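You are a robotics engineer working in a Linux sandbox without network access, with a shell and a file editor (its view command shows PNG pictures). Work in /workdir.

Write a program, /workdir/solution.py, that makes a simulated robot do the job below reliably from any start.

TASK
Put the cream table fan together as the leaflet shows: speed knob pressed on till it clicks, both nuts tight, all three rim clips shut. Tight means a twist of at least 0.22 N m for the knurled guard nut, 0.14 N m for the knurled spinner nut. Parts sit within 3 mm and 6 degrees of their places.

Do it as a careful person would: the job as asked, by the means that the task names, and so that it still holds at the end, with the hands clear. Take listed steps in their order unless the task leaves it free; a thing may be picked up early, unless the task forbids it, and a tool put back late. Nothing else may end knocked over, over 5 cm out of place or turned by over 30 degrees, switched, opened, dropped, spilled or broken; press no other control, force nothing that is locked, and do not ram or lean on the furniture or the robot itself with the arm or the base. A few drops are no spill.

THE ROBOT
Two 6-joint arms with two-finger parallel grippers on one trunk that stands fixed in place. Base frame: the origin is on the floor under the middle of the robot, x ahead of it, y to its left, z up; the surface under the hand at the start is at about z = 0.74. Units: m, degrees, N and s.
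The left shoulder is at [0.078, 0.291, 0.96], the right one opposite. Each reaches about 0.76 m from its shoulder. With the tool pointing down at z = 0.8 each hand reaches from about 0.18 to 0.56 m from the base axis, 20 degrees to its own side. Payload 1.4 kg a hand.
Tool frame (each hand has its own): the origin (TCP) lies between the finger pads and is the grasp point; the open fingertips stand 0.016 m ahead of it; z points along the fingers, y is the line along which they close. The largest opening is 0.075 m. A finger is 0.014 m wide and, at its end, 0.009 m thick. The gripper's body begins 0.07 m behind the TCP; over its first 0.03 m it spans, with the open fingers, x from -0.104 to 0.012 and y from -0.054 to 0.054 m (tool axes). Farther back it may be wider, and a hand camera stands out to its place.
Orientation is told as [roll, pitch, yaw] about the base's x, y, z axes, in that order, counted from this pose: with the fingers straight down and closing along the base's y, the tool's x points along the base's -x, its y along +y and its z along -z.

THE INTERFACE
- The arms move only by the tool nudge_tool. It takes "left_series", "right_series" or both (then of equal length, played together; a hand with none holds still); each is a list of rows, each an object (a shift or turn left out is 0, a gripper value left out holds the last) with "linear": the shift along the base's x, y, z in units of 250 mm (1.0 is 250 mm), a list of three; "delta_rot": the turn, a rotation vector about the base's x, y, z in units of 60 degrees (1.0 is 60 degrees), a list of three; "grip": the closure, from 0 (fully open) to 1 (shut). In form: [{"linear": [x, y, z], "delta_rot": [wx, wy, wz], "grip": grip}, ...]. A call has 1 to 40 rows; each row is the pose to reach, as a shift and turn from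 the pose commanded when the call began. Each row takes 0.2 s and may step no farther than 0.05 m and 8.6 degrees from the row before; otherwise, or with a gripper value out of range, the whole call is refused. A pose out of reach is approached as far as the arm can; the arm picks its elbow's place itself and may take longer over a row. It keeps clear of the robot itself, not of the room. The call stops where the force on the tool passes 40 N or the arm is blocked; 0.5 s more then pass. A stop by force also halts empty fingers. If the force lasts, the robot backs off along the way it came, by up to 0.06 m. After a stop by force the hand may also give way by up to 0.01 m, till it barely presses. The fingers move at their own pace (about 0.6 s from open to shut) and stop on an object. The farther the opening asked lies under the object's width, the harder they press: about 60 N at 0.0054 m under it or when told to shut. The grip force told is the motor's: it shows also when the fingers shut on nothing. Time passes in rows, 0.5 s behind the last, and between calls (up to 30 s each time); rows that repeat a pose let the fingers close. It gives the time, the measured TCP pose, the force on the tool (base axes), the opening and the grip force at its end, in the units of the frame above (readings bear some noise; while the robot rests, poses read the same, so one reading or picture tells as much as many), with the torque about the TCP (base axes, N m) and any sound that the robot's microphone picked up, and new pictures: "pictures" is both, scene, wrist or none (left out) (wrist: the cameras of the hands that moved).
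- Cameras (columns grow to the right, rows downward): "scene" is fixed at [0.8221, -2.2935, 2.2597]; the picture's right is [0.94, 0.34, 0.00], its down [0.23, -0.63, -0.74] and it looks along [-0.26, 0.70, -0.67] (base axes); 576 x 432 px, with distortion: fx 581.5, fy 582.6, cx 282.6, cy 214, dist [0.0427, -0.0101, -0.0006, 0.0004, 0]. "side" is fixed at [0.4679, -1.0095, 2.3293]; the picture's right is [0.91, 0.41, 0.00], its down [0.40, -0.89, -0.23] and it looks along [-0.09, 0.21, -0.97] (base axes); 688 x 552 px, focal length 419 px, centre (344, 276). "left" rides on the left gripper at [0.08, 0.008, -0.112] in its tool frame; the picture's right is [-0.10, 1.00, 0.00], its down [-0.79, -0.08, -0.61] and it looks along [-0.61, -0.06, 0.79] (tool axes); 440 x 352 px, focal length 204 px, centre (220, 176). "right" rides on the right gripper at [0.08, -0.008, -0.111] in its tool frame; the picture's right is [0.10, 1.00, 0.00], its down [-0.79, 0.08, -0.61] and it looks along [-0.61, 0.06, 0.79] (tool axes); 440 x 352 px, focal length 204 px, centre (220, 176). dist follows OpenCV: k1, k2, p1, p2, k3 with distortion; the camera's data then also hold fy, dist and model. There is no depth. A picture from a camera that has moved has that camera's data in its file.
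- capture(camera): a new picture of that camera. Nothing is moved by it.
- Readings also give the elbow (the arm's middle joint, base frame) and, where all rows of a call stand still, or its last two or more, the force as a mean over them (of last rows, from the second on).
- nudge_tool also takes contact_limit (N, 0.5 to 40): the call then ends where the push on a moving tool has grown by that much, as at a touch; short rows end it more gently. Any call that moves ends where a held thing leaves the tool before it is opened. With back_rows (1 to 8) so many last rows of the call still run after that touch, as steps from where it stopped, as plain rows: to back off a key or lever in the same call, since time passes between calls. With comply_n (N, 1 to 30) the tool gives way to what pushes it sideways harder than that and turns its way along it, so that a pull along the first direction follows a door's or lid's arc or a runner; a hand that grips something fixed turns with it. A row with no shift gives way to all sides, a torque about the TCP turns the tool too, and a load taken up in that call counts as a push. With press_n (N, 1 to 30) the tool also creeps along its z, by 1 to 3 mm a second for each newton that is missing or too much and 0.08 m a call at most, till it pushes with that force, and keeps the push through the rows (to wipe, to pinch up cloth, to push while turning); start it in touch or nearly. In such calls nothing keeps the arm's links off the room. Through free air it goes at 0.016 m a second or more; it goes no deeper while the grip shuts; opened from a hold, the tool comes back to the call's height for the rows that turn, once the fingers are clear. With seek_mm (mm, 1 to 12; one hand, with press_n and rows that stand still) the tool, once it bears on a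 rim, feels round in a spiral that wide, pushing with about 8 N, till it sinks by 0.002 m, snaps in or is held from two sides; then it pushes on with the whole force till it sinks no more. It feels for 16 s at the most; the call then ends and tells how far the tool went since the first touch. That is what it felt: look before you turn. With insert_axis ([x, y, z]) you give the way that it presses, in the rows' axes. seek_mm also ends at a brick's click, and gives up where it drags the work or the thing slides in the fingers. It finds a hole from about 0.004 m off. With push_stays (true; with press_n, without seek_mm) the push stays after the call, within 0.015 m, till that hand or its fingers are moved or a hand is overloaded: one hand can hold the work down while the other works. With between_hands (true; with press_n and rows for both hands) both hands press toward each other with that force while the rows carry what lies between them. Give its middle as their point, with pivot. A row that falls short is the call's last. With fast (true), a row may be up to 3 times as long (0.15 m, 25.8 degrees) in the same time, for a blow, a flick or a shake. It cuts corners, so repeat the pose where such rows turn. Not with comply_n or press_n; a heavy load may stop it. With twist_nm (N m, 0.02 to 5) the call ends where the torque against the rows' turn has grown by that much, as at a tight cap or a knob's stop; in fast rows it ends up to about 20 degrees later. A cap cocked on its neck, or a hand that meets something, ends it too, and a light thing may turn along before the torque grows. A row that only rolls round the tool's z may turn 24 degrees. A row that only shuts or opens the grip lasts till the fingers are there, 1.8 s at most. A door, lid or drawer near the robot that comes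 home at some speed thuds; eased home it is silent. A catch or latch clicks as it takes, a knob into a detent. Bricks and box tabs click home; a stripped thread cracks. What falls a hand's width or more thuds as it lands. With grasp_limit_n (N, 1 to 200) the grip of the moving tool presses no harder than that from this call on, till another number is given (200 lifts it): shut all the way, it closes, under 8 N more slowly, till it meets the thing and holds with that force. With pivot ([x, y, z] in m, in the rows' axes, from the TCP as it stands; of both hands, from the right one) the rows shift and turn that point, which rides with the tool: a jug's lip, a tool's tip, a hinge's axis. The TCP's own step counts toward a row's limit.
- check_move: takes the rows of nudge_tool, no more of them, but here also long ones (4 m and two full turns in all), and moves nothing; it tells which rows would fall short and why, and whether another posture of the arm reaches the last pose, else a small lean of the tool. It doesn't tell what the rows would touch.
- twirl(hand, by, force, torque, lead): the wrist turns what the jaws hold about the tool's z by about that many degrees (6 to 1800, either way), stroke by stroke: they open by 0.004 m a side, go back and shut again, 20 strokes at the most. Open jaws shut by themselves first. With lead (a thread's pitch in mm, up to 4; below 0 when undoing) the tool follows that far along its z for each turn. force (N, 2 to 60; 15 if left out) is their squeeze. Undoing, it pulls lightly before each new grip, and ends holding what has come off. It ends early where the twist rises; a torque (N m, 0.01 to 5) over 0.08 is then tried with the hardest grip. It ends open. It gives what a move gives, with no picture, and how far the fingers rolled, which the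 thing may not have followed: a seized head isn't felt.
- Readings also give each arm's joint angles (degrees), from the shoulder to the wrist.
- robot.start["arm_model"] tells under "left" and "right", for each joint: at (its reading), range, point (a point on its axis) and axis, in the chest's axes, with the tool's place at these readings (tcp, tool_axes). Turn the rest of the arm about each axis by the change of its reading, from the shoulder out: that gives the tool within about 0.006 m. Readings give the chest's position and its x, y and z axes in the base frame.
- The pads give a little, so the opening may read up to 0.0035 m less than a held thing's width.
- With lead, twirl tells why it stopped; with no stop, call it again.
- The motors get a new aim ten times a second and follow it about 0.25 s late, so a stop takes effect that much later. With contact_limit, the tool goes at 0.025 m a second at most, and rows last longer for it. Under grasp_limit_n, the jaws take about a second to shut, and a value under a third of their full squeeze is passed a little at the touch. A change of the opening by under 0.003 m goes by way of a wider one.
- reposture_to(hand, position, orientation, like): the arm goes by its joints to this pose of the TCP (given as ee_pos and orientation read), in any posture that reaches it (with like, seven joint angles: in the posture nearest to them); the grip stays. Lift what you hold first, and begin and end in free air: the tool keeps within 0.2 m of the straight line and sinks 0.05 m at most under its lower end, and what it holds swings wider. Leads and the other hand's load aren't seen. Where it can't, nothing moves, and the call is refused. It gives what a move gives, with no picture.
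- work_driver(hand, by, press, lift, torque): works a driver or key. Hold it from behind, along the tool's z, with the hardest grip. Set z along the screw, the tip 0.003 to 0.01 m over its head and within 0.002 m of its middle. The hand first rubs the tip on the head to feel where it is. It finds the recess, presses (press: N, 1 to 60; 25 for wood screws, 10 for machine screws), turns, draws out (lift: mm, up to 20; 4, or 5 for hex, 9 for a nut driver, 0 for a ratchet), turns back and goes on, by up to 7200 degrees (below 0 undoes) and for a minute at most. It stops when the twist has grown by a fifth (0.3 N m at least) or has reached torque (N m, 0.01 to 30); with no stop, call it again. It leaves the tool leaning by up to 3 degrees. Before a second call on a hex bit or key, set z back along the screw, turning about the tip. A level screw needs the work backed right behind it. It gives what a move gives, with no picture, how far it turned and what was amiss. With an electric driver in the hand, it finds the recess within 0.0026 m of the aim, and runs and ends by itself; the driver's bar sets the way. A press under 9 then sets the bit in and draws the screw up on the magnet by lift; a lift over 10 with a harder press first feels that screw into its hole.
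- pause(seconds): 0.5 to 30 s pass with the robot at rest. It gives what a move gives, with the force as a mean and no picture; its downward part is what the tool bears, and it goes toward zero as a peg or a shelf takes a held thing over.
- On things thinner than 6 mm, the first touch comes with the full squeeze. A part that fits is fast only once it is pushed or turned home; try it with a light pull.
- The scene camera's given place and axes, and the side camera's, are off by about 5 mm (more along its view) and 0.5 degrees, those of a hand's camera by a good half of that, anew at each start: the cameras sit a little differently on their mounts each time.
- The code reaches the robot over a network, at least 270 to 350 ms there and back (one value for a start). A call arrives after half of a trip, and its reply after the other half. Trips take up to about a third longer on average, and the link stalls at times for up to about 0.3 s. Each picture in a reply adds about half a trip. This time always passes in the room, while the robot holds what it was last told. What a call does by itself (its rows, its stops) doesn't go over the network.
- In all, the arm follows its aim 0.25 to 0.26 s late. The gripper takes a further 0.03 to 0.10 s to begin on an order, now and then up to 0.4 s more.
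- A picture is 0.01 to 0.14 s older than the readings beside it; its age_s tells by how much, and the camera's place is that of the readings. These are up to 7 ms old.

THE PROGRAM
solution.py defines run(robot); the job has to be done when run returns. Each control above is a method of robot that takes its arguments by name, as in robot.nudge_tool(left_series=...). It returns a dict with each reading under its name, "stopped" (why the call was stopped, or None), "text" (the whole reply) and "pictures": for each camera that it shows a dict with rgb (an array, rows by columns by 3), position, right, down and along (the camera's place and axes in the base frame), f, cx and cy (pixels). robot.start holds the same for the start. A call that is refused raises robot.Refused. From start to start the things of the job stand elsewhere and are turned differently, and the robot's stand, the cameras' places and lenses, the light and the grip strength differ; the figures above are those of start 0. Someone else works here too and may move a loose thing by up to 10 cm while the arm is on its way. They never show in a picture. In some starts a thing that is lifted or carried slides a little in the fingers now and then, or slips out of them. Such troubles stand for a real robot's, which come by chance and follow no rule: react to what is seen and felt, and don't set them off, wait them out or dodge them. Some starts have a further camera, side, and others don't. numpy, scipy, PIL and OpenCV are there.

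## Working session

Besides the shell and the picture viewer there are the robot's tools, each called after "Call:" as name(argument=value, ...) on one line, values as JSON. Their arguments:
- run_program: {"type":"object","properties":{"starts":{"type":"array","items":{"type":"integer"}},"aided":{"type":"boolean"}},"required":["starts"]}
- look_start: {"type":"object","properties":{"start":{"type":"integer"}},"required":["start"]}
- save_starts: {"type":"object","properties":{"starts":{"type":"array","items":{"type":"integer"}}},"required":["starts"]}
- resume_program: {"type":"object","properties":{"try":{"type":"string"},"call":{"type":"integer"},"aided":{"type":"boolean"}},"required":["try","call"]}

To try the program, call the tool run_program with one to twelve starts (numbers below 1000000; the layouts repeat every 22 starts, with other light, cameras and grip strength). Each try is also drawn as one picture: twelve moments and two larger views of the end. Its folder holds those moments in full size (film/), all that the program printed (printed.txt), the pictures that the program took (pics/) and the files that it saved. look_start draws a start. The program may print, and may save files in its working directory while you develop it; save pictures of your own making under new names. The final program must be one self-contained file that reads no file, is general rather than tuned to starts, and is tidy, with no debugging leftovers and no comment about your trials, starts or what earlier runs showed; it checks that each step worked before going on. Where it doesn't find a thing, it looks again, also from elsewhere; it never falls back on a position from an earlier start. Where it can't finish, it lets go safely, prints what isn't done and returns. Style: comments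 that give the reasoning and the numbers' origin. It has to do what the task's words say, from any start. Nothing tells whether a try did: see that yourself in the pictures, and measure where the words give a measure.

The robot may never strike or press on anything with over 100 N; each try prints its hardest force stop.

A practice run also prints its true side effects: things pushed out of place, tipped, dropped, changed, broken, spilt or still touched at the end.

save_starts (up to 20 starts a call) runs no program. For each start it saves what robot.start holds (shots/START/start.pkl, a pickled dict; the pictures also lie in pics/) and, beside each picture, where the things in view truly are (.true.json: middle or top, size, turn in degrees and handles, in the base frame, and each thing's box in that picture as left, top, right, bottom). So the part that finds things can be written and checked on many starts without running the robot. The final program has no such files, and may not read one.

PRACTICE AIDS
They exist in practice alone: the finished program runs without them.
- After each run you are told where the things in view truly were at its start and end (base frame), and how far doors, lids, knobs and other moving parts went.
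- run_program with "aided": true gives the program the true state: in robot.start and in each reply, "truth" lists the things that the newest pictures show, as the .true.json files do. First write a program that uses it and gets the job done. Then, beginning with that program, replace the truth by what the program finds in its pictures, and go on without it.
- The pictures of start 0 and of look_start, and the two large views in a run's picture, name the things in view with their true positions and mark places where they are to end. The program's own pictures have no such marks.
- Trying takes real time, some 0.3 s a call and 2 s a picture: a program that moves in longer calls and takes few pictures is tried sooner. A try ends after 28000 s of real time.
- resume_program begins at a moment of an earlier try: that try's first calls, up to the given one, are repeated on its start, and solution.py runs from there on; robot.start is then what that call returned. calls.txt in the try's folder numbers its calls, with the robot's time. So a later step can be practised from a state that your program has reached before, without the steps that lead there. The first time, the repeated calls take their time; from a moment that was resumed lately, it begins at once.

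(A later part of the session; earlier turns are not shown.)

```bash
cd /workdir && cat src/c_move.py src/d_fit.py
```

```text
# ---------------------------------------------------------------- clearance

# Cross-sections of a finger: tool z, least and greatest x, thickness (from the task's
# figures and from the outline that one hand's camera sees of the other).
FINGER = np.array([[0.016, -0.008, 0.007, 0.006], [0.008, -0.015, 0.008, 0.009], [0.0, -0.021, 0.008, 0.010],
                   [-0.012, -0.031, 0.009, 0.014], [-0.025, -0.043, 0.009, 0.020], [-0.04, -0.058, 0.010, 0.030],
                   [-0.053, -0.092, 0.011, 0.038], [-0.066, -0.095, 0.012, 0.038]])
FINGER_POINTS = np.array([[x, y, z] for z, x0, x1, thick in FINGER for y in (0.0, thick)
                          for x in np.linspace(x0, x1, 2 + int((x1 - x0) / 0.014))])
# Balls (x, y, z, radius) round the gripper's body, its motor, the camera and the camera's stalk.
HAND_BALLS = np.array([[x, y, -0.078, 0.017] for x in np.linspace(-0.088, -0.004, 4)
                       for y in np.linspace(-0.039, 0.039, 4)]
                      + [[-0.044, 0, z, 0.031] for z in (-0.105, -0.135, -0.165)]
                      + [[0.088, y, -0.12, 0.016] for y in (-0.007, 0.007)]
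                      + [[x, 0, -0.121, 0.012] for x in (0.02, 0.04, 0.06)])
FINGER_COUNT = 2 * len(FINGER_POINTS)
FOREARM = 6     # balls along it


def arm_balls(arm, q, width):
    """Centres and radii of balls that cover the fingers (first), the hand and the forearm (last)."""
    p, R, P, A = arm.forward(q)
    finger = FINGER_POINTS + [0, width / 2, 0]
    local = np.r_[finger, finger * [1, -1, 1], HAND_BALLS[:, :3]]
    along = np.linspace(0, 1, FOREARM)[:, None]
    motor = P[..., 3:4, :] - 0.015 * A[..., 3:4, :]     # that of joint 4 stands out to one side
    centres = np.concatenate([p[..., None, :] + local @ inverse(R), P[..., 4:5, :], motor,
                              P[..., 3:4, :] * (1 - along) + P[..., 2:3, :] * along], -2)
    return centres, np.r_[np.zeros(FINGER_COUNT), HAND_BALLS[:, 3], 0.04, 0.05, [0.045] * FOREARM]


def tube(inner, outer, low, high, centre=(0.0, 0.0)):
    """Distance function of an upright tube; with an inner radius of 0 it is a full cylinder."""
    def distance(points):
        radius = norm(points[..., :2] - centre)
        out = np.maximum(radius - outer, inner - radius) if inner else radius - outer
        up = np.maximum(points[..., 2] - high, low - points[..., 2])
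        return np.hypot(np.maximum(out, 0), np.maximum(up, 0)) + np.minimum(np.maximum(out, up), 0)
    return distance


def box(centre, half, R=np.eye(3)):
    """Distance function of a box."""
    def distance(points):
        out = np.abs((points - centre) @ R) - half
        return norm(np.maximum(out, 0)) + np.minimum(out.max(-1), 0)
    return distance


def clearance(obstacles, centres, radii):
    gap = np.full(centres.shape[:-2], 1.0)
    for distance in obstacles:
        gap = np.minimum(gap, (distance(centres) - radii).min(-1))
    return gap


def blend(start, end, shares):
    """Poses on the straight way between two poses."""
    (p0, R0), (p1, R1) = start, end
    shares = np.asarray(shares, float)[:, None]
    return p0 + shares * (p1 - p0), turn(shares * rotvec(R1 @ R0.T)) @ R0


# ---------------------------------------------------------------- motion

STIFFNESS = 600.0   # N per m by which the command lies beyond what the hand touches
HOP = 0.014         # friction swallows up to 8 mm of a move that turns back
STRETCH = 0.05      # the slack of an elbow bent by 50 degrees; any straighter, a soft arm may begin to shake
NO_LEAD = np.zeros(3), np.eye(3)


class Body:
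    """The robot's controls, in true poses."""

    def __init__(self, robot):
        self.robot = robot
        self.arms = [Arm(robot.start, name) for name in HANDS]
        self.left, self.right = self.arms
        self.sounds = ""    # what the microphone has picked up
        self.take(robot.start)
        for arm in self.arms:
            arm.aim = arm.read      # the pose commanded last, from which a call's rows count
            # The camera's place on the hand, as it is read.
            arm.mount = relative(arm.read, View(arm, robot.start["pictures"][arm.name], self.other(arm)).read)

    def other(self, arm):
        return self.left if arm is self.right else self.right

    def take(self, reply):
        for arm in self.arms:
            arm.note(reply)
        self.sounds += reply.get("heard") or ""
        return reply

    def look(self, arm):
        """A picture of a hand's camera, taken once the arm is still: the picture is older than the readings.

        A stretched arm may sway, and two readings may then agree by chance, so it has to give three."""
        for attempt in range(5):
            before = arm.read[0]
            if attempt or arm.slack(arm.q) < STRETCH:
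                self.stay(arm, 1)
            sway = norm(arm.read[0] - before)
            if sway > 0.0065 and arm.slack(arm.q) < STRETCH:    # a steady arm comes to rest within 5 mm
                arm.reserve = 0.9 * STRETCH
            if sway < 0.0018 or attempt == 4:
                view = View(arm, self.robot.capture(camera=arm.name)["pictures"][arm.name], self.other(arm))
                if norm(view.read[0] - compose(arm.read, arm.mount)[0]) < 0.0018:
                    break
        return view

    def play(self, arm, p, R, width=None, **options):
        """Command a series of poses, given as they are read."""
        rows = [{"linear": (shift / 0.25).tolist(), "delta_rot": (np.degrees(swing) / 60).tolist()}
                for shift, swing in zip(p - arm.aim[0], rotvec(R @ arm.aim[1].T))]
        if width is not None:
            for row in rows:
                row["grip"] = float(np.clip(1 - width / OPEN, 0, 1))
        try:
            reply = self.take(self.robot.nudge_tool(**{arm.name + "_series": rows}, **options))
        except self.robot.Refused as why:
            raise Trouble(f"a move of the {arm.name} hand was refused: {why}")
        # After a stop the robot goes on from where the hand is.
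        arm.aim = arm.read if reply["stopped"] else (p[-1], R[-1])
        if any(word in (reply["stopped"] or "") for word in ("blocked", "passed its limit")):
            if arm.slack(arm.told.solve(p, R)).min() < STRETCH:
                arm.reserve = 0.9 * STRETCH
            self.take(self.robot.pause(seconds=4))
            arm.aim = arm.read
            # An arm that has arrived but still sways is told to be blocked too, with nothing named that it touches.
            if "blocked;" in reply["stopped"] and norm(arm.read[0] - p[-1]) < 0.02:
                return dict(reply, stopped=None)
            raise Trouble(f"the {arm.name} hand was {reply['stopped']}")
        return reply

    def stay(self, arm, rows, **options):
        """Play rows that stand still."""
        return self.play(arm, np.array([arm.aim[0]] * rows), np.array([arm.aim[1]] * rows), **options)

    def lag(self, arm, push=0.0):
        """The shift and turn by which the command lies beyond the hand, with a push (N) downward added.

        Friction and a load account for a centimetre at most; any more would press on something."""
        shift, swing = arm.aim[0] - arm.read[0], rotvec(arm.aim[1] @ arm.read[1].T)
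        return (shift * 0.01 / max(norm(shift), 0.01) - push / STIFFNESS * UP,
                turn(swing * 0.06 / max(norm(swing), 0.06)))

    def follow(self, arm, path, lead=NO_LEAD, push=0.0, step=0.035, swing=7.5, **options):
        """Follow a dense path of true joint angles, easing in and out; returns the last reply.

        lead: a shift and turn by which the command is to run ahead of the path.
        push: N with which fingertips that are in touch bear down. The wrist is far softer than the
              arm, so a command that merely lay lower would push sideways as much as down."""
        p, R = arm.reading_for(path + push * arm.strain(path))
        p, R = np.r_[[arm.aim[0]], p + lead[0]], np.r_[[arm.aim[1]], lead[1] @ R]
        cost = np.maximum(norm(np.diff(p, axis=0)) / step, np.degrees(norm(rotvec(R[1:] @ inverse(R[:-1])))) / swing)
        cost = np.r_[0, np.cumsum(cost + 1e-9)]
        count = int(np.ceil(cost[-1])) + 1
        pace = np.r_[0.5, np.ones(count - 2), 0.5] if count > 2 else np.array([0.5, 0.5])
        places = np.interp(np.cumsum(pace) / pace.sum() * cost[-1], cost, np.arange(len(cost)))
        poses = [blend((p[k], R[k]), (p[k + 1], R[k + 1]), [place - k])
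                 for place, k in zip(places, np.minimum(places.astype(int), len(p) - 2))]
        p, R = (np.concatenate(part + part[-1:]) for part in zip(*poses))
        for first in range(0, len(p), 40):
            reply = self.play(arm, p[first:first + 40], R[first:first + 40], **options)
            if reply["stopped"]:
                break
        return reply

    def trace(self, arm, p, R, **options):
        """Go through a dense series of true poses."""
        path = arm.solve(p, R)
        if np.isnan(path).any():
            raise Trouble(f"the {arm.name} hand cannot reach {np.round(p[-1], 3)}")
        return self.follow(arm, path, **options)

    def line(self, arm, p, R=None, **options):
        """Go straight to a true pose."""
        start = arm.pose()
        return self.trace(arm, *blend(start, (p, start[1] if R is None else R), np.linspace(0, 1, 11)[1:]), **options)

    def settle(self, arm, p, R, within=0.0006):
        """Come down on a pose by a hop; returns by how much it is missed.

        The joints' friction leaves a millimetre or two of a sideways move undone, and sets that free on the way
        down. After a hop the hand lags behind its command just as it will further down, to about 0.4 mm."""
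        hop = next((hop for hop in (HOP, HOP / 2) if arm.margin(arm.solve(p + hop * UP, R)) > 0), 0.0)
        heights = hop * np.sin(np.linspace(0, np.pi, 11))[1:, None]
        lead, lags = self.lag(arm), []
        for attempt in range(6):
            self.trace(arm, p + heights * UP, np.array([R] * len(heights)), lead=lead, step=0.003, swing=4)
            miss, swing = arm.pose()[0] - p, np.degrees(norm(rotvec(R @ arm.pose()[1].T)))
            if max(norm(miss * [1, 1, 0.4]), swing / 1000) < (within if attempt < 2 else 0.0015 * attempt - 0.0015):
                break
            # An arm that sticks and slips stops a little differently each time: the mean is the best guess.
            lags.append(self.lag(arm))
            lead = np.mean([lag[0] for lag in lags], 0), lags[-1][1]
        return norm(miss)

    def lean_on(self, arm, push=0.0):
        """Push down with so many N from where the hand is; with none, the hand goes slack."""
        return self.follow(arm, arm.joints()[None], push=push, step=0.005, swing=2)

    def grip(self, arm, width, force=200.0, on=0.0):
        """Open the fingers to a width, or shut them (width 0) with a force on something that is `on` wide."""
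        for _ in range(2):      # now and then they set off late, and are still on their way when the call ends
            reply = self.stay(arm, 2, width=width, grasp_limit_n=force)
            if abs(arm.width - max(width, on)) < 0.003:
                break
        return reply


# ---------------------------------------------------------------- fitting shapes to pictures

def circle(radius, z, centre=(0.0, 0.0)):
    count = 72 if radius > 0.03 else 36
    return heading(np.arange(count) * 360 / count) * radius + [*centre, z]


def lathe(*profile, centre=(0.0, 0.0)):
    return np.concatenate([circle(radius, z, centre) for radius, z in profile])


def block(x, y, z):
    return np.array([[a, b, c] for a in x for b in y for c in z])


def hull_of(pixels):
    """Indices of the convex outline, in the order in which (dy, -dx) points outward."""
    return cv2.convexHull(pixels.astype(np.float32), clockwise=False, returnPoints=False)[:, 0]


def inside(outline, pixels, grow):
    """Which pixels lie in a convex outline that is grown by so many pixels."""
    sides = unit(np.roll(outline, -1, 0) - outline)
    normals = np.c_[sides[:, 1], -sides[:, 0]]
    return (pixels @ normals.T - (outline * normals).sum(1)).max(1) < grow


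def hand_solids(tool_pose, width):
    """Convex pieces of a hand: each finger in two parts, the body and the motor."""
    finger = FINGER_POINTS + [0, width / 2, 0]
    parts = [piece * [1, side, 1] for side in (1, -1)
             for piece in (finger[finger[:, 2] > -0.045], finger[finger[:, 2] < -0.035])]
    parts += [block((-0.104, 0.012), (-0.054, 0.054), (-0.056, -0.09)),
              lathe((0.03, -0.09), (0.03, -0.2), centre=(-0.044, 0))]
    return [tool_pose[0] + part @ tool_pose[1].T for part in parts]


def gripper_mask(view, grow):
    """Pixels that the camera's own gripper covers."""
    mask = np.zeros(view.rgb.shape[:2], np.uint8)
    for solid in hand_solids(view.tool(), view.width):
        cv2.fillConvexPoly(mask, cv2.convexHull(view.project(solid).round().astype(np.int32)), 1)
    return cv2.dilate(mask, np.ones((2 * grow + 1,) * 2, np.uint8)) > 0


class Shape:
    """What a thing shows to a camera, in its own frame (z up from its foot).

    solids: convex clouds of points; the outline of their union counts.
    marks:  convex clouds that stand out from the solids by their colour.
    rings:  flat closed curves, each with what to expect of the brightness: +1 brighter inside,
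            -1 darker inside, 0 either, WIRE a thin bright line."""

    def __init__(self, solids=(), marks=(), rings=()):
        self.solids, self.marks, self.rings = list(solids), list(marks), list(rings)

    def contour(self, view, pose, covers):
        """Visible contour points (own frame), their outward normals in the picture, and their kinds."""
        place = lambda points: pose[0] + points @ pose[1].T

        def outline(points):
            pixels = view.project(points)
            return pixels[hull_of(pixels)], norm(points.mean(0) - view.p)

        in_front = lambda points: ((points - view.p) @ view.R[:, 2]).min() > 0.03
        blinds = [outline(c) for c in covers if in_front(c)]
        own = [outline(place(s)) for s in self.solids]
        found = [np.zeros((0, 6))]
        # On a solid, a ring lies on the top or under the foot, and shows only from that side.
        eye = (view.p - pose[0]) @ pose[1]
        rings = [(ring, kind) for ring, kind in self.rings if not own or (eye[2] > ring[0, 2]) == (ring[0, 2] > 0)]
        items = [(s, 0) for s in self.solids + self.marks] + rings
        for k, (points, kind) in enumerate(items):
            if not in_front(place(points)):
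                continue
            pixels = view.project(place(points))
            order = hull_of(pixels)
            order = np.r_[order, order[0]]
            length = np.r_[0, np.cumsum(norm(np.diff(pixels[order], axis=0)))]
            at = np.arange(0.5, length[-1], max(1.5, length[-1] / 150))
            walk = lambda values, s: np.stack([np.interp(s % length[-1], length, c) for c in values[order].T], 1)
            local = walk(points, at)
            world = place(local)
            where, tangent = view.project(world), unit(walk(pixels, at + 1) - walk(pixels, at - 1))
            keep = ((where > 4) & (where < np.array(view.rgb.shape[1::-1]) - 5)).all(1)
            keep[keep] = ~view.covered()[where[keep, 1].astype(int), where[keep, 0].astype(int)]
            for shade, depth in blinds:
                keep &= ~(inside(shade, where, 1) & (norm(world - view.p) > depth - 0.01))
            for j, (shade, depth) in enumerate(own):
                if k < len(own) and j != k:
                    keep &= ~inside(shade, where, 1)
                elif len(own) <= k < len(own) + len(self.marks):
                    keep &= ~(inside(shade, where, 1) & (norm(place(points).mean(0) - view.p) > depth + 0.004))
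            found.append(np.c_[local, tangent[:, 1], -tangent[:, 0], np.full(len(at), kind)][keep])
        found = np.concatenate(found)
        return found[:, :3], found[:, 3:5], found[:, 5]


WIRE = 2


def find_edges(view, pixels, normals, kinds, reach):
    """How far along each normal the best edge lies (pixels), and how strong it is."""
    steps = np.arange(-reach - 2, reach + 2.01, 0.5)
    spots = pixels[:, None] + steps[:, None] * normals[:, None]
    along = normals[:, None, ::-1] * [1, -1]
    profile = sum(cv2.remap(view.levels(), (spots + s * along).astype(np.float32), None, cv2.INTER_CUBIC,
                            borderMode=cv2.BORDER_REPLICATE) for s in (-0.7, 0, 0.7)) / 3
    slope = profile[:, 4:-2] - profile[:, 2:-4]
    light = profile.mean(2)
    ridge = light[:, 3:-3] - (light[:, :-6] + light[:, 6:]) / 2
    kinds = kinds[:, None]
    # A change of hue counts double: cream and the bench may be equally bright.
    mean = slope.mean(2)
    strength = np.sqrt(mean ** 2 + 4 * slope.var(2))
    strength = np.where(kinds == 0, strength, np.where(kinds == WIRE, ridge, strength * (kinds * mean < 0)))
    steps = steps[3:-3]
    peak = (strength[:, 1:-1] >= strength[:, :-2]) & (strength[:, 1:-1] > strength[:, 2:])
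    worth = peak * np.sqrt(np.maximum(strength[:, 1:-1], 0)) * np.exp(-0.5 * (steps[1:-1] / reach) ** 2)
    row, best = np.arange(len(pixels)), worth.argmax(1) + 1
    a, b, c = (strength[row, best + d] for d in (-1, 0, 1))
    offset = steps[best] + 0.5 * np.clip((a - c) / np.minimum(2 * (a - 2 * b + c), -1e-6), -0.5, 0.5)
    return offset, b * (worth.max(1) > 0)


class Fit:
    """A pose found by fit(), with the share of the visible contour that the pictures bear out."""

    def __init__(self, pose, support):
        self.pose, self.support = pose, support


EDGE = 6.0      # grey levels per pixel from which a change is an edge, not grain


def fit(shape, views, guess, doubt, reaches, covers=(), axes=np.eye(3), pivot=None):
    """Move a shape from a guessed pose till its contours lie on the edges in the views.

    doubt: how far the guess may be off along the three axes (m) and about them (degrees), at a pivot.
    reaches: how far (pixels) edges are sought, round by round."""
    p, R = guess
    to_pivot = np.eye(6)
    if pivot is not None:
        to_pivot[3:, :3] = np.cross(np.eye(3), pivot - p)
    axes = to_pivot @ np.kron(np.eye(2), axes)
    # Glare swells or shrinks a whole outline by half a pixel; each view gets a term for that.
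    pull = np.eye(6 + len(views)) / 0.5 ** 2
    pull[:6, :6] = axes / np.maximum(np.r_[doubt[:3], np.radians(doubt[3:])], 1e-6) ** 2 @ axes.T
    for reach in reaches:
        slopes, offsets, strengths, owners = [], [], [], []
        for k, view in enumerate(views):
            local, normals, kinds = shape.contour(view, (p, R), list(covers) + view.others)
            if len(local) < 6:
                continue
            lever = local @ R.T
            offset, strength = find_edges(view, view.project(p + lever), normals, kinds, reach)
            seen = (p + lever - view.p) @ view.R
            by_shift = np.c_[normals, -(normals * seen[:, :2]).sum(1) / seen[:, 2]] * (view.f / seen[:, 2:]) @ view.R.T
            slopes.append(np.c_[by_shift, np.cross(lever, by_shift), kinds != WIRE])
            offsets.append(offset)
            strengths.append(strength)
            owners.append(np.full(len(local), k))
        if not slopes:
            return Fit(guess, 0.0)
        slopes, offsets, strengths, owners = map(np.concatenate, (slopes, offsets, strengths, owners))
        J = np.c_[slopes[:, :6], slopes[:, 6:] * (owners[:, None] == np.arange(len(views)))]
        away = np.r_[p - guess[0], rotvec(R @ guess[1].T), np.zeros(len(views))]
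        step = np.zeros(J.shape[1])
        for tolerance in np.geomspace(reach, reach / 4, 4):
            # Neighbouring contour points err together, so each counts as good to a pixel only.
            weight = np.clip(strengths / (2 * EDGE), 0, 1) ** 2 / (1 + ((offsets - J @ step) / tolerance) ** 2) ** 2
            step = np.linalg.solve(J.T @ (J * weight[:, None]) + pull, J.T @ (weight * offsets) - pull @ away)
        p, R = p + step[:3], turn(step[3:6]) @ R
    good = (np.abs(offsets - J @ step) < 0.8) & (strengths > EDGE)
    return Fit((p, R), good.sum() / max(len(good), 30))     # a scrap of contour proves nothing
```

```bash
cd /workdir && cat src/h_carry.py
```

```text
# ---------------------------------------------------------------- grasping and carrying

TURNS = np.arange(0, 360, 10.0)     # ways round a part from which a hand may come
LEANS = np.arange(0, 56, 5.0)
TIPS = np.tile(FINGER_POINTS[:, 2], 2) > -0.02


def fingertip(lean):
    """The point of the fingertips' end that a leaning hand brings onto a part's axis: near the lower corner."""
    ahead = 0.004 * np.clip(np.asarray(lean, float) / 20, -1, 1)
    return np.stack([ahead, 0 * ahead, 0 * ahead + 0.016], -1)


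def pinch(azimuth, lean, low):
    """Tool poses that hold an upright cylinder, with the fingertips' lowest corner `low` over its foot.

    The fingers close along a level line, so the lean does not matter to the part."""
    azimuth, lean = np.broadcast_arrays(np.asarray(azimuth, float), np.asarray(lean, float))
    R, tip = tool(azimuth, lean), fingertip(lean)
    height = low + (0.007 - np.abs(tip[..., 0])) * np.abs(np.sin(np.radians(lean)))
    return height[..., None] * UP - apply(R, tip), R


def nip(point, R):
    """Tool poses whose fingertips reach 4 mm past a point."""
    return point + 0.001 * UP - 0.012 * R[..., 2], R


def rim_grasps():
    """Tool poses on the rear guard's rim. Its wall slopes by 33 degrees, and so must the pads."""
    side, lean, way = (values.reshape(-1, len(TURNS)) for values in grid([90.0, -90.0], np.arange(-10, 31, 5.0), TURNS))
    slope = about([0, 1, 0], 33.0)
    R = slope @ tool(side, lean)
    p = [0.0868, 0, 0.033] - 0.012 * slope[:, 2] - apply(R, fingertip(lean))
    return apply(spin(way), p), spin(way) @ R, np.abs(lean)


class Grip:
    """How wide a part is between the pads, and how far they open to get round it."""

    def __init__(self, width, play=0.024):
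        self.width, self.opening = width, min(OPEN, width + play)

    def fills(self, opening):
        """Whether the fingers' opening is that of the part; the pads give by up to 3.5 mm."""
        return -0.0042 < opening - self.width < 0.004


class Hold(Grip):
    """The ways to hold a part: rows of like grasps, each from all ways round, in the part's frame."""

    def __init__(self, width, low=None, allowed=None):
        super().__init__(width)
        if low is None:
            self.p, self.R, lean = rim_grasps()
        else:
            way, lean = np.meshgrid(TURNS, LEANS)
            self.p, self.R = pinch(way, lean, low)
        self.cost = 0.003 * lean        # the more upright the hand, the better
        self.shunned = {hand: np.zeros(lean.shape) for hand in HANDS}   # what the grasps lose by failures
        self.allowed = np.ones(len(TURNS), bool) if allowed is None else allowed

    def shun(self, plan):
        """Make a grasp that has failed, and those like it, less likely to be chosen again."""
        rows, ways = np.indices(self.cost.shape)
        apart = np.hypot((rows - plan.row) / 2, wrap(ways - plan.way, len(TURNS)) / 3)
        self.shunned[plan.arm.name] += 0.25 * np.exp(-apart ** 2 / 2)

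    def pose(self, row, way):
        return self.p[row, way], self.R[row, way]


class Plan:
    """A carry: the arm, its grasp, the degrees by which the part's goal is turned, and a mark for its ease."""

    GOOD = 1.25     # with 10 degrees left to every joint's limit and 9 mm of room, at both ends

    def __init__(self, mark=0.0, arm=None, row=0, way=0, turned=0.0):
        self.mark, self.arm, self.row, self.way, self.turned = mark, arm, row, way, turned


class Drag:
    """A slide of the propeller: marks for its end and for the whole, the arm and its tool's axes, the
    spot that is pushed on, the hub's way, and the parts that have to make room first."""

    def __init__(self, mark, gain, arm, spot, hubs, in_the_way):
        self.mark, self.gain, self.arm, self.R = mark, gain, arm, None
        self.spot, self.hubs, self.in_the_way = spot, hubs, in_the_way


def best_of(plans):
    return max([Plan()] + list(plans), key=lambda plan: plan.mark)


def ablest(ends):
    """The arm that has the most ease at a goal."""
    return max(ends, key=lambda arm: ends[arm].clip(0).sum())


def lowest_tip(R):
    """From the TCP to the lowest point of the shut fingertips, for any stack of tool axes."""
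    tips = FINGER_POINTS[FINGER_POINTS[:, 2] > 0.01]
    tips = np.r_[tips, tips * [1, -1, 1]] @ inverse(R)
    weight = np.exp(-(tips[..., 2:] - tips[..., 2:].min(-2, keepdims=True)) / 0.001)
    return (tips * weight).sum(-2) / weight.sum(-2)


HOVER = 0.04                                    # over a grasp: clear of all but the tallest part
# Spots on the blades' upper faces: the middle, and for an arm at full stretch one 11 mm from the tip.
BLADE_SPOTS = [spin(blade) @ spot for spot in ([0.056, 0, 0.011], [0.065, 0, 0.012]) for blade in (0, 120, 240)]


class Carrier(Finder):
    """Finds grasps, picks parts up and sets them down."""

    def __init__(self, robot):
        super().__init__(robot)
        # A finger beside the propeller's hub stands in a gap between blades; the other one then
        # stands over the low half of a blade, which leaves the hub's upper 12 mm to hold.
        by_blades = np.isin((TURNS + 90) % 60, (40, 50))
        self.holds = {self.knob: Hold(0.0266, 0.003), self.nut: Hold(0.0442, 0.003), self.spinner: Hold(0.0302, 0.003),
                      self.propeller: Hold(0.0396, 0.014, by_blades), self.front: Hold(0.0494, 0.045),
                      self.rear: Hold(0.006)}
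        self.taken_from = {}        # the spot of the bench from which each part was last picked up, and its turn
        self.last_pick = None       # the hold and the plan of the last pick

    def play(self, arm, p, R, width=None, **options):
        reply = super().play(arm, p, R, width, **options)
        part = self.held(arm)
        if part and ("left the tool" in (reply["stopped"] or "") or not part.grip.fills(arm.width)):
            # The first guess is that it has fallen straight down.
            falls = np.arange(0, 0.6, 0.003)
            gaps = clearance(self.known_obstacles(arm), part.at(part.outline) - falls[:, None, None] * UP, 0.0)
            part.pose = raised(part.pose, -falls[np.argmax(gaps < 0.003)])
            part.holder, part.strayed, part.dropped = None, True, True
            raise Trouble(f"the {part.name} has slipped out of the fingers")
        if "meet the other arm" in reply["text"]:
            raise Trouble("the arms are in each other's way")
        return reply

    def hand_for(self, part, pose):
        """The tool pose that has a held part at a pose."""
        R = pose[1] @ part.in_hand[1].T
        return pose[0] - apply(R, part.in_hand[0]), R

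    # ------------------------------------------------------------ choosing

    def ease(self, arm, poses, lift, width, but, spare=0.006):
        """How easily a hand comes down on poses from a height: 1 is ample, under 0 it has not the room to spare."""
        q, above = arm.solve(*poses), arm.solve(*raised(poses, lift))
        ease = (np.minimum(arm.margin(q), arm.margin(above)) - 5) / 20
        fine = ease > 0
        if fine.any():
            centres, radii = arm_balls(arm, np.array([q[fine], above[fine]]), width)
            centres[0, :, :FINGER_COUNT][:, TIPS, 2] += 2 * spare   # the fingertips are meant to come near the ground
            room = clearance(self.known_obstacles(arm, but), centres, radii).min(0)
            # The clutter's map is a few mm too fat, but lacks thin wires: a near pass will do, a wide one is better.
            berth = clearance([self.clutter], centres, radii).min(0)
            ease[fine] = np.min([ease[fine], (room - spare) / 0.012, (berth - 0.002) / 0.04], 0)
        return np.minimum(ease, 1)

    def ease_at(self, arm, part, pose, lift=HOVER):
        """The ease of each of a part's grasps, were the part at a pose."""
        hold = self.holds[part]
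        return self.ease(arm, compose(pose, (hold.p, hold.R)), lift, hold.opening, [part])

    def pairing(self, arm, part, at_start, at_end, period):
        """The best grasp for both ends of a carry. The goal may be turned by any multiple of the period."""
        hold = self.holds[part]
        shifts = np.arange(0, len(TURNS), int((period or 10) / 10))
        at_end = np.array([np.roll(at_end, -shift, 1) for shift in shifts])
        least = np.minimum(at_start, at_end)
        marks = 1 + least + 0.1 * (at_start + at_end) - hold.cost - hold.shunned[arm.name]
        marks = np.where((least > 0) & hold.allowed, np.maximum(marks, 0.01), 0)
        shift, row, way = np.unravel_index(marks.argmax(), marks.shape)
        return Plan(marks.max(), arm, row, way, TURNS[shifts[shift]])

    def plan(self, part, pose, ends, period):
        """The best carry from a pose; ends has each arm's ease at the goal."""
        return best_of(self.pairing(arm, part, self.ease_at(arm, part, pose), at_end, period)
                       for arm, at_end in ends.items() if at_end.max() > 0)

    def space(self, part, spots, but=()):
        """How much room a part would have round it at places on the bench."""
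        # A small part needs room for the fingers that will fetch it.
        others = [lambda points, t=t: t.distance(points) - 0.015 * t.small
                  for t in self.things if t is not part and t not in but]
        others += [self.clutter]
        room = clearance(others, spots[:, None] + [0.01 * UP, 0.03 * UP], part.radius)
        return np.where(inside(self.area, spots[:, :2], 0.01 - 0.6 * part.radius), room, -1.0)

    # ------------------------------------------------------------ doing

    def pick(self, part, plan):
        self.last_pick = self.holds[part], plan
        self.take_up(plan.arm, part, self.holds[part], self.holds[part].pose(plan.row, plan.way))

    def take_up(self, arm, part, grip, tool_pose):
        """Grip a part and lift it. The tool's pose is given in the part's frame."""
        grasp = lambda height: raised(compose(part.pose, tool_pose), height)
        self.send(arm, grasp(HOVER), grip.opening)
        self.confirm(part, [self.look(arm)])
        self.line(arm, *grasp(0.008), step=0.008)
        self.confirm(part, [self.look(arm)], 0.002)
        if self.settle(arm, *grasp(0), within=0.0012) > 0.004:
            part.strayed = True
            raise Trouble(f"the fingers do not get round the {part.name}")
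        self.grip(arm, 0, on=grip.width)
        if not grip.fills(arm.width):
            part.strayed = True
            raise Trouble(f"the fingers did not get hold of the {part.name}")
        # A part that is on the shaft has to come straight off it.
        on_shaft = self.on_shaft(part.p, 0.03)
        above = grasp(max(TABLE + SHAFT_TOP + 0.01 - part.p[2], 0.015) if on_shaft else HOVER)
        if part.p[2] < TABLE + 0.005 and part.tilt < 5:
            self.taken_from[part] = part.p, part.yaw
        part.holder, part.grip, part.on_fan, part.dropped = arm, grip, None, False
        part.in_hand = relative(arm.pose(), part.pose)
        if part is not self.rear:       # the fingers have centred it
            part.in_hand[0][1] = -part.in_hand[1][1] @ part.middle
        part.as_gripped, part.as_slid = part.in_hand, None
        self.line(arm, *above, step=0.005 if on_shaft else 0.015)
        self.track_load(arm, [self.look(arm)])

    def let_go(self, arm, width):
        """Open the fingers with the arm gone slack, so that it does not spring."""
        part = self.held(arm)
        self.lean_on(arm)
        if part:
            part.holder = None
        self.grip(arm, width)

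    def draw_back(self, arm):
        """Draw the open fingers back along themselves, and a little up."""
        p, R = arm.pose()
        for back in (0.03 * R[:, 2] - 0.012 * UP, 0.03 * R[:, 2], -0.02 * UP):
            if arm.margin(arm.solve(p - back, R)) > 2:
                return self.line(arm, p - back, step=0.015)

    def set_down(self, arm, goal):
        part = self.held(arm)
        self.travel(arm, self.hand_for(part, raised(goal, HOVER)))
        self.line(arm, *self.hand_for(part, raised(goal, 0.005)), step=0.012)
        self.line(arm, *self.hand_for(part, raised(goal, -0.001)), lead=self.lag(arm), step=0.003)
        self.let_go(arm, part.grip.opening)
        self.place(part, (np.r_[part.p[:2], TABLE], spin(part.yaw)))
        self.draw_back(arm)

    def free_spots(self, part, arm):
        """Where a part can stand on the bench, beginning with the spots that are best for an arm."""
        spots = np.transpose(grid(np.arange(0.2, 0.8, 0.02), np.arange(-0.4, 0.4, 0.02), [TABLE]))
        space = self.space(part, spots)
        spots, space = spots[space > 0.012], space[space > 0.012]
        # A hand has the most freedom about half a metre from its shoulder.
        off = np.abs(norm((spots - arm.shoulder)[:, :2]) - 0.5)
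        return spots[np.argsort(off - np.minimum(space, 0.06) + 0.1 * norm(spots - part.p))]

    def put_back(self, arm):
        """Set the held part where it stood, or else on any spot of the bench that its present grasp allows."""
        part = self.held(arm)
        stood, yaw = self.taken_from.get(part, (None, part.yaw))
        for spot in [stood] * (stood is not None) + list(self.free_spots(part, arm)[:150:3]):
            ease = self.ease(arm, self.hand_for(part, (spot, spin(yaw + TURNS))), HOVER, part.grip.opening, [part])
            best = np.argmax(np.minimum(ease, 0.3) - 1e-4 * np.abs(wrap(TURNS)))
            goal = spot, spin(yaw + TURNS[best])
            if ease[best] > -0.2 and self.go(arm, self.hand_for(part, raised(goal, HOVER))):
                self.set_down(arm, goal)
                part.strayed = True     # it may not have been in the fingers as reckoned
                return
        raise Trouble(f"the {arm.name} hand finds no place for the {part.name}")

    def plan_pick_out(self, part):
        """The ways to take up a small part that has toppled or is hemmed in, and to put it in the open, as upright
        as can be: for each a mark, the arm, the grip, the tool's first axes, the spot and the tool's last axes.

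        Let go within 45 degrees of upright, it falls on its foot. Where the hand cannot lean so far, or gets hold of
        its faces only, it leaves the part on its side, or at worst on its head, such that it can go on from there."""
        leans = np.arange(-40, 56, 5.0)
        firsts = tool(*grid(TURNS, leans, [-30.0, 0.0, 30.0]))
        lasts = tool(*np.meshgrid(TURNS, leans, indexing="ij"))
        across = np.abs(part.pose[1][:, 2] @ firsts[:, :, 1].T)
        by_sides, by_faces = Grip(self.holds[part].width, 0.012), Grip(part.height, 0.012)
        for arm in self.arms:
            spots = self.free_spots(part, arm)[:40:4]
            ends = [self.ease(arm, nip(spot + part.middle, lasts), HOVER, by_sides.opening, [part]) for spot in spots]
            for grip, R in ((by_sides, firsts[across < 0.1]), (by_faces, firsts[across > 0.98])):
                at_start = self.ease(arm, nip(part.at(part.middle), R), HOVER, grip.opening, [part], 0.001)
                in_hand, order = part.pose[1][:, 2] @ R, np.argsort(-at_start)[:(at_start > 0).sum()]
                # Of the grasps in which the part lies alike, the easiest will do.
                unlike = {tuple(np.round(12 * in_hand[k])): k for k in order[::-1]}.values()
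                for first, (spot, at_end) in product(unlike, zip(spots, np.minimum(ends, 0.4))):
                    axis = lasts @ in_hand[first]
                    tilt = np.degrees(np.arccos(axis[..., 2].clip(-1, 1)))
                    # With its top ahead, a part is next gripped with the fingers leaning back, else leaning far ahead.
                    onward = np.maximum(at_end[:, :6].max(1), np.roll(at_end[:, -4:].max(1), len(TURNS) // 2))
                    onward = onward[np.round(bearing(axis) / 10).astype(int)]
                    # Tipped past its side, a squat part may fall on its head.
                    rest = np.select([tilt < 41, onward <= 0, np.abs(tilt - 90) < 26, tilt > 160],
                                     [4 - tilt / 60, 0, 1 + onward - np.maximum(tilt - 95, 0) / 30, onward])
                    ease = np.minimum(at_start[first], at_end)
                    marks = (ease + rest) * (ease > 0) * (rest > 0)
                    if marks.max() > 0:
                        yield marks.max(), arm, grip, R[first], spot, lasts.reshape(-1, 3, 3)[marks.argmax()]

    def pick_out(self, part):
        """Put a small part that has toppled or is hemmed in out in the open. How it then lies has to be seen."""
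        way = max(self.plan_pick_out(part), key=lambda way: way[0], default=None)
        if way:
            _, arm, grip, first, spot, last = way
            self.take_up(arm, part, grip, relative(part.pose, nip(part.at(part.middle), first)))
            attitude = last @ part.in_hand[1]
            self.set_down(arm, part.on_bench((spot - attitude @ part.middle, attitude)))
        part.strayed = part.dropped = True      # where no hand gets at it, it may have been seen wrongly
        if not way:
            raise Trouble(f"no hand gets at the {part.name}")

    def plan_relay(self, part, worth, reach):
        """A carry to a spot of the bench to which `worth` gives a better mark, and that goal; or None.

        reach: the arm that will most likely take the part on from there."""
        starts = {arm: self.ease_at(arm, part, part.pose) for arm in self.arms}
        best, goal, tried = Plan(worth(part.pose) + 0.2), None, 0
        for spot in self.free_spots(part, reach):
            first = best_of(self.pairing(arm, part, at_start, self.ease_at(arm, part, (spot, spin(part.yaw))), None)
                            for arm, at_start in starts.items() if at_start.max() > 0)
            if first.mark:
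                pose, tried = (spot, spin(part.yaw + first.turned)), tried + 1
                second = worth(pose)
                first.mark = min(first.mark + 0.3, second) + 0.01 * second
                if first.mark > best.mark:
                    best, goal = first, pose
            if best.mark > Plan.GOOD + 0.3 or tried > (25 if goal else 80):
                break
        return goal and (best, goal)

    def relay(self, part, worth, reach):
        """Put a part on a spot of the bench to which `worth` gives a better mark; returns whether there was one."""
        found = self.plan_relay(part, worth, reach)
        if found:
            self.pick(part, found[0])
            self.set_down(found[0].arm, found[1])
        return bool(found)

    def supposing(self, thing, pose, question):
        """Answer a question as if a thing were at another pose."""
        real, thing.pose = thing.pose, pose
        answer = question()
        thing.pose = real
        return answer

    # ------------------------------------------------------------ with the shut fingertips

    def touches(self, arm, part, point, R=None):
        """Tool axes with which the fingertips might bear on a point of a part, and their ease; upright is liked."""
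        if R is None:
            azimuths = self.facing(arm, point) + np.arange(-70, 71, 10.0)
            R = tool(*grid(azimuths, np.arange(10, 71, 4.0), np.arange(-105, 106, 15.0)))
        return R, self.ease(arm, (point - lowest_tip(R), R), 0.025, 0, [part]) * (0.8 - 0.2 * R[:, 2, 2])

    def touch(self, arm, R, part, spot, depth, check):
        """Set the shut fingertips on a spot of a part, and go on by a depth. check: tests a picture on the way."""
        tip = lowest_tip(R)
        self.send(arm, (part.at(spot) - tip + 0.025 * UP, R), 0.0)
        check([self.look(arm)])
        self.line(arm, part.at(spot) - tip + 0.012 * UP, R, step=0.005)
        self.settle(arm, part.at(spot) - tip + 0.005 * UP, R, within=0.0015)
        self.line(arm, part.at(spot) - tip - depth * UP, R, lead=self.lag(arm, push=1.0), step=0.003)

    def plan_drag(self, worth):
        """How to slide the propeller, by a fingertip on a blade, to where `worth` gives it a better mark; or None."""
        part = self.propeller
        worth_at = lru_cache(None)(lambda x, y: worth(np.array([0.02 * x, 0.02 * y, TABLE])))
        nuts = [nut for nut in (self.nut, self.spinner) if not nut.on_fan]
        least = min(0.008, self.space(part, part.p[None], nuts)[0] - 0.002)
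        holds = []
        for spot in BLADE_SPOTS:
            for arm in self.arms:
                R, ease = self.touches(arm, part, part.at(spot))
                some = self.random.permutation(np.flatnonzero(ease > 0.4 * max(ease.max(), 0)))[:200]
                holds += [(spot, arm, R[some], ease[some])] * bool(len(some))
        drags = []
        for way, distance in zip(*grid(np.arange(0, 360, 15.0), np.arange(0.03, 0.22, 0.02))):
            hubs = part.p + np.linspace(0, distance, 9)[:, None] * heading(way)
            if holds and self.space(part, hubs, nuts).min() > least:
                mark = worth_at(*np.round(hubs[-1, :2] / 0.02).astype(int))
                in_the_way = [nut for nut in nuts if self.in_swath(nut, nut.p, hubs)]
                for spot, arm, R, ease in holds:
                    # The blade rises by 15 degrees anticlockwise, and the push tips it outward by 11.
                    # Down a slope of 17 degrees the fingertip slides off, and the sooner the nearer the tip.
                    askew = np.radians(way - part.yaw - bearing(spot))
                    downhill = 11 * np.cos(askew) - 15 * np.sin(askew)
                    cost = distance + 0.3 * len(in_the_way) + 0.04 * max(downhill - 5, 0) + 0.3 * (norm(spot) > 0.06)
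                    drags.append((Drag(mark, mark - cost, arm, spot, hubs, in_the_way), R, ease))
        here = worth_at(*np.round(part.p[:2] / 0.02).astype(int))
        best, best_total = None, -np.inf
        for drag, R, ease in sorted(drags, key=lambda entry: -entry[0].gain):
            if drag.mark > here + 0.05 and drag.gain + 0.6 * ease.max() > best_total + 0.02:
                for tip in drag.hubs[[8, 4]] + part.pose[1] @ drag.spot:
                    ease = np.minimum(ease, self.touches(drag.arm, part, tip, R)[1])
                    R, ease = R[ease > 0], ease[ease > 0]
                if len(ease) and drag.gain + 0.6 * ease.max() > best_total:
                    best, best_total, drag.R = drag, drag.gain + 0.6 * ease.max(), R[ease.argmax()]
        return best

    def in_swath(self, part, spot, hubs):
        return norm((hubs - spot)[:, :2]).min() < self.propeller.radius + part.radius + 0.012

    def drag(self, drag):
        """Slide the propeller over the bench, and find where it has got to.

        Its friction on the bench acts right under the fingertip, so it does not turn."""
        part, arm = self.propeller, drag.arm
        # The propeller tips till the blade rests on the bench, which takes the fingertip down by 7 mm.
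        self.touch(arm, drag.R, part, drag.spot, 0.007, lambda views: self.confirm(part, views))
        self.lean_on(arm, 4.0)
        start, R = arm.pose()
        way = (drag.hubs[-1] - part.p) * [1, 1, 0]
        self.line(arm, start + way + 0.012 * unit(way), R, push=4.0, step=0.008)   # the soft arm trails by 12 mm
        self.lean_on(arm)
        part.pose, part.strayed = (part.p + (arm.pose()[0] - start) * [1, 1, 0], part.pose[1]), True
        self.line(arm, arm.pose()[0] + 0.032 * UP, R, step=0.008)
        if not self.refit(part, [self.look(arm)], [0.006, 0.006, 0.001, 0, 0, 4], FAR):
            self.find_again(part)
```

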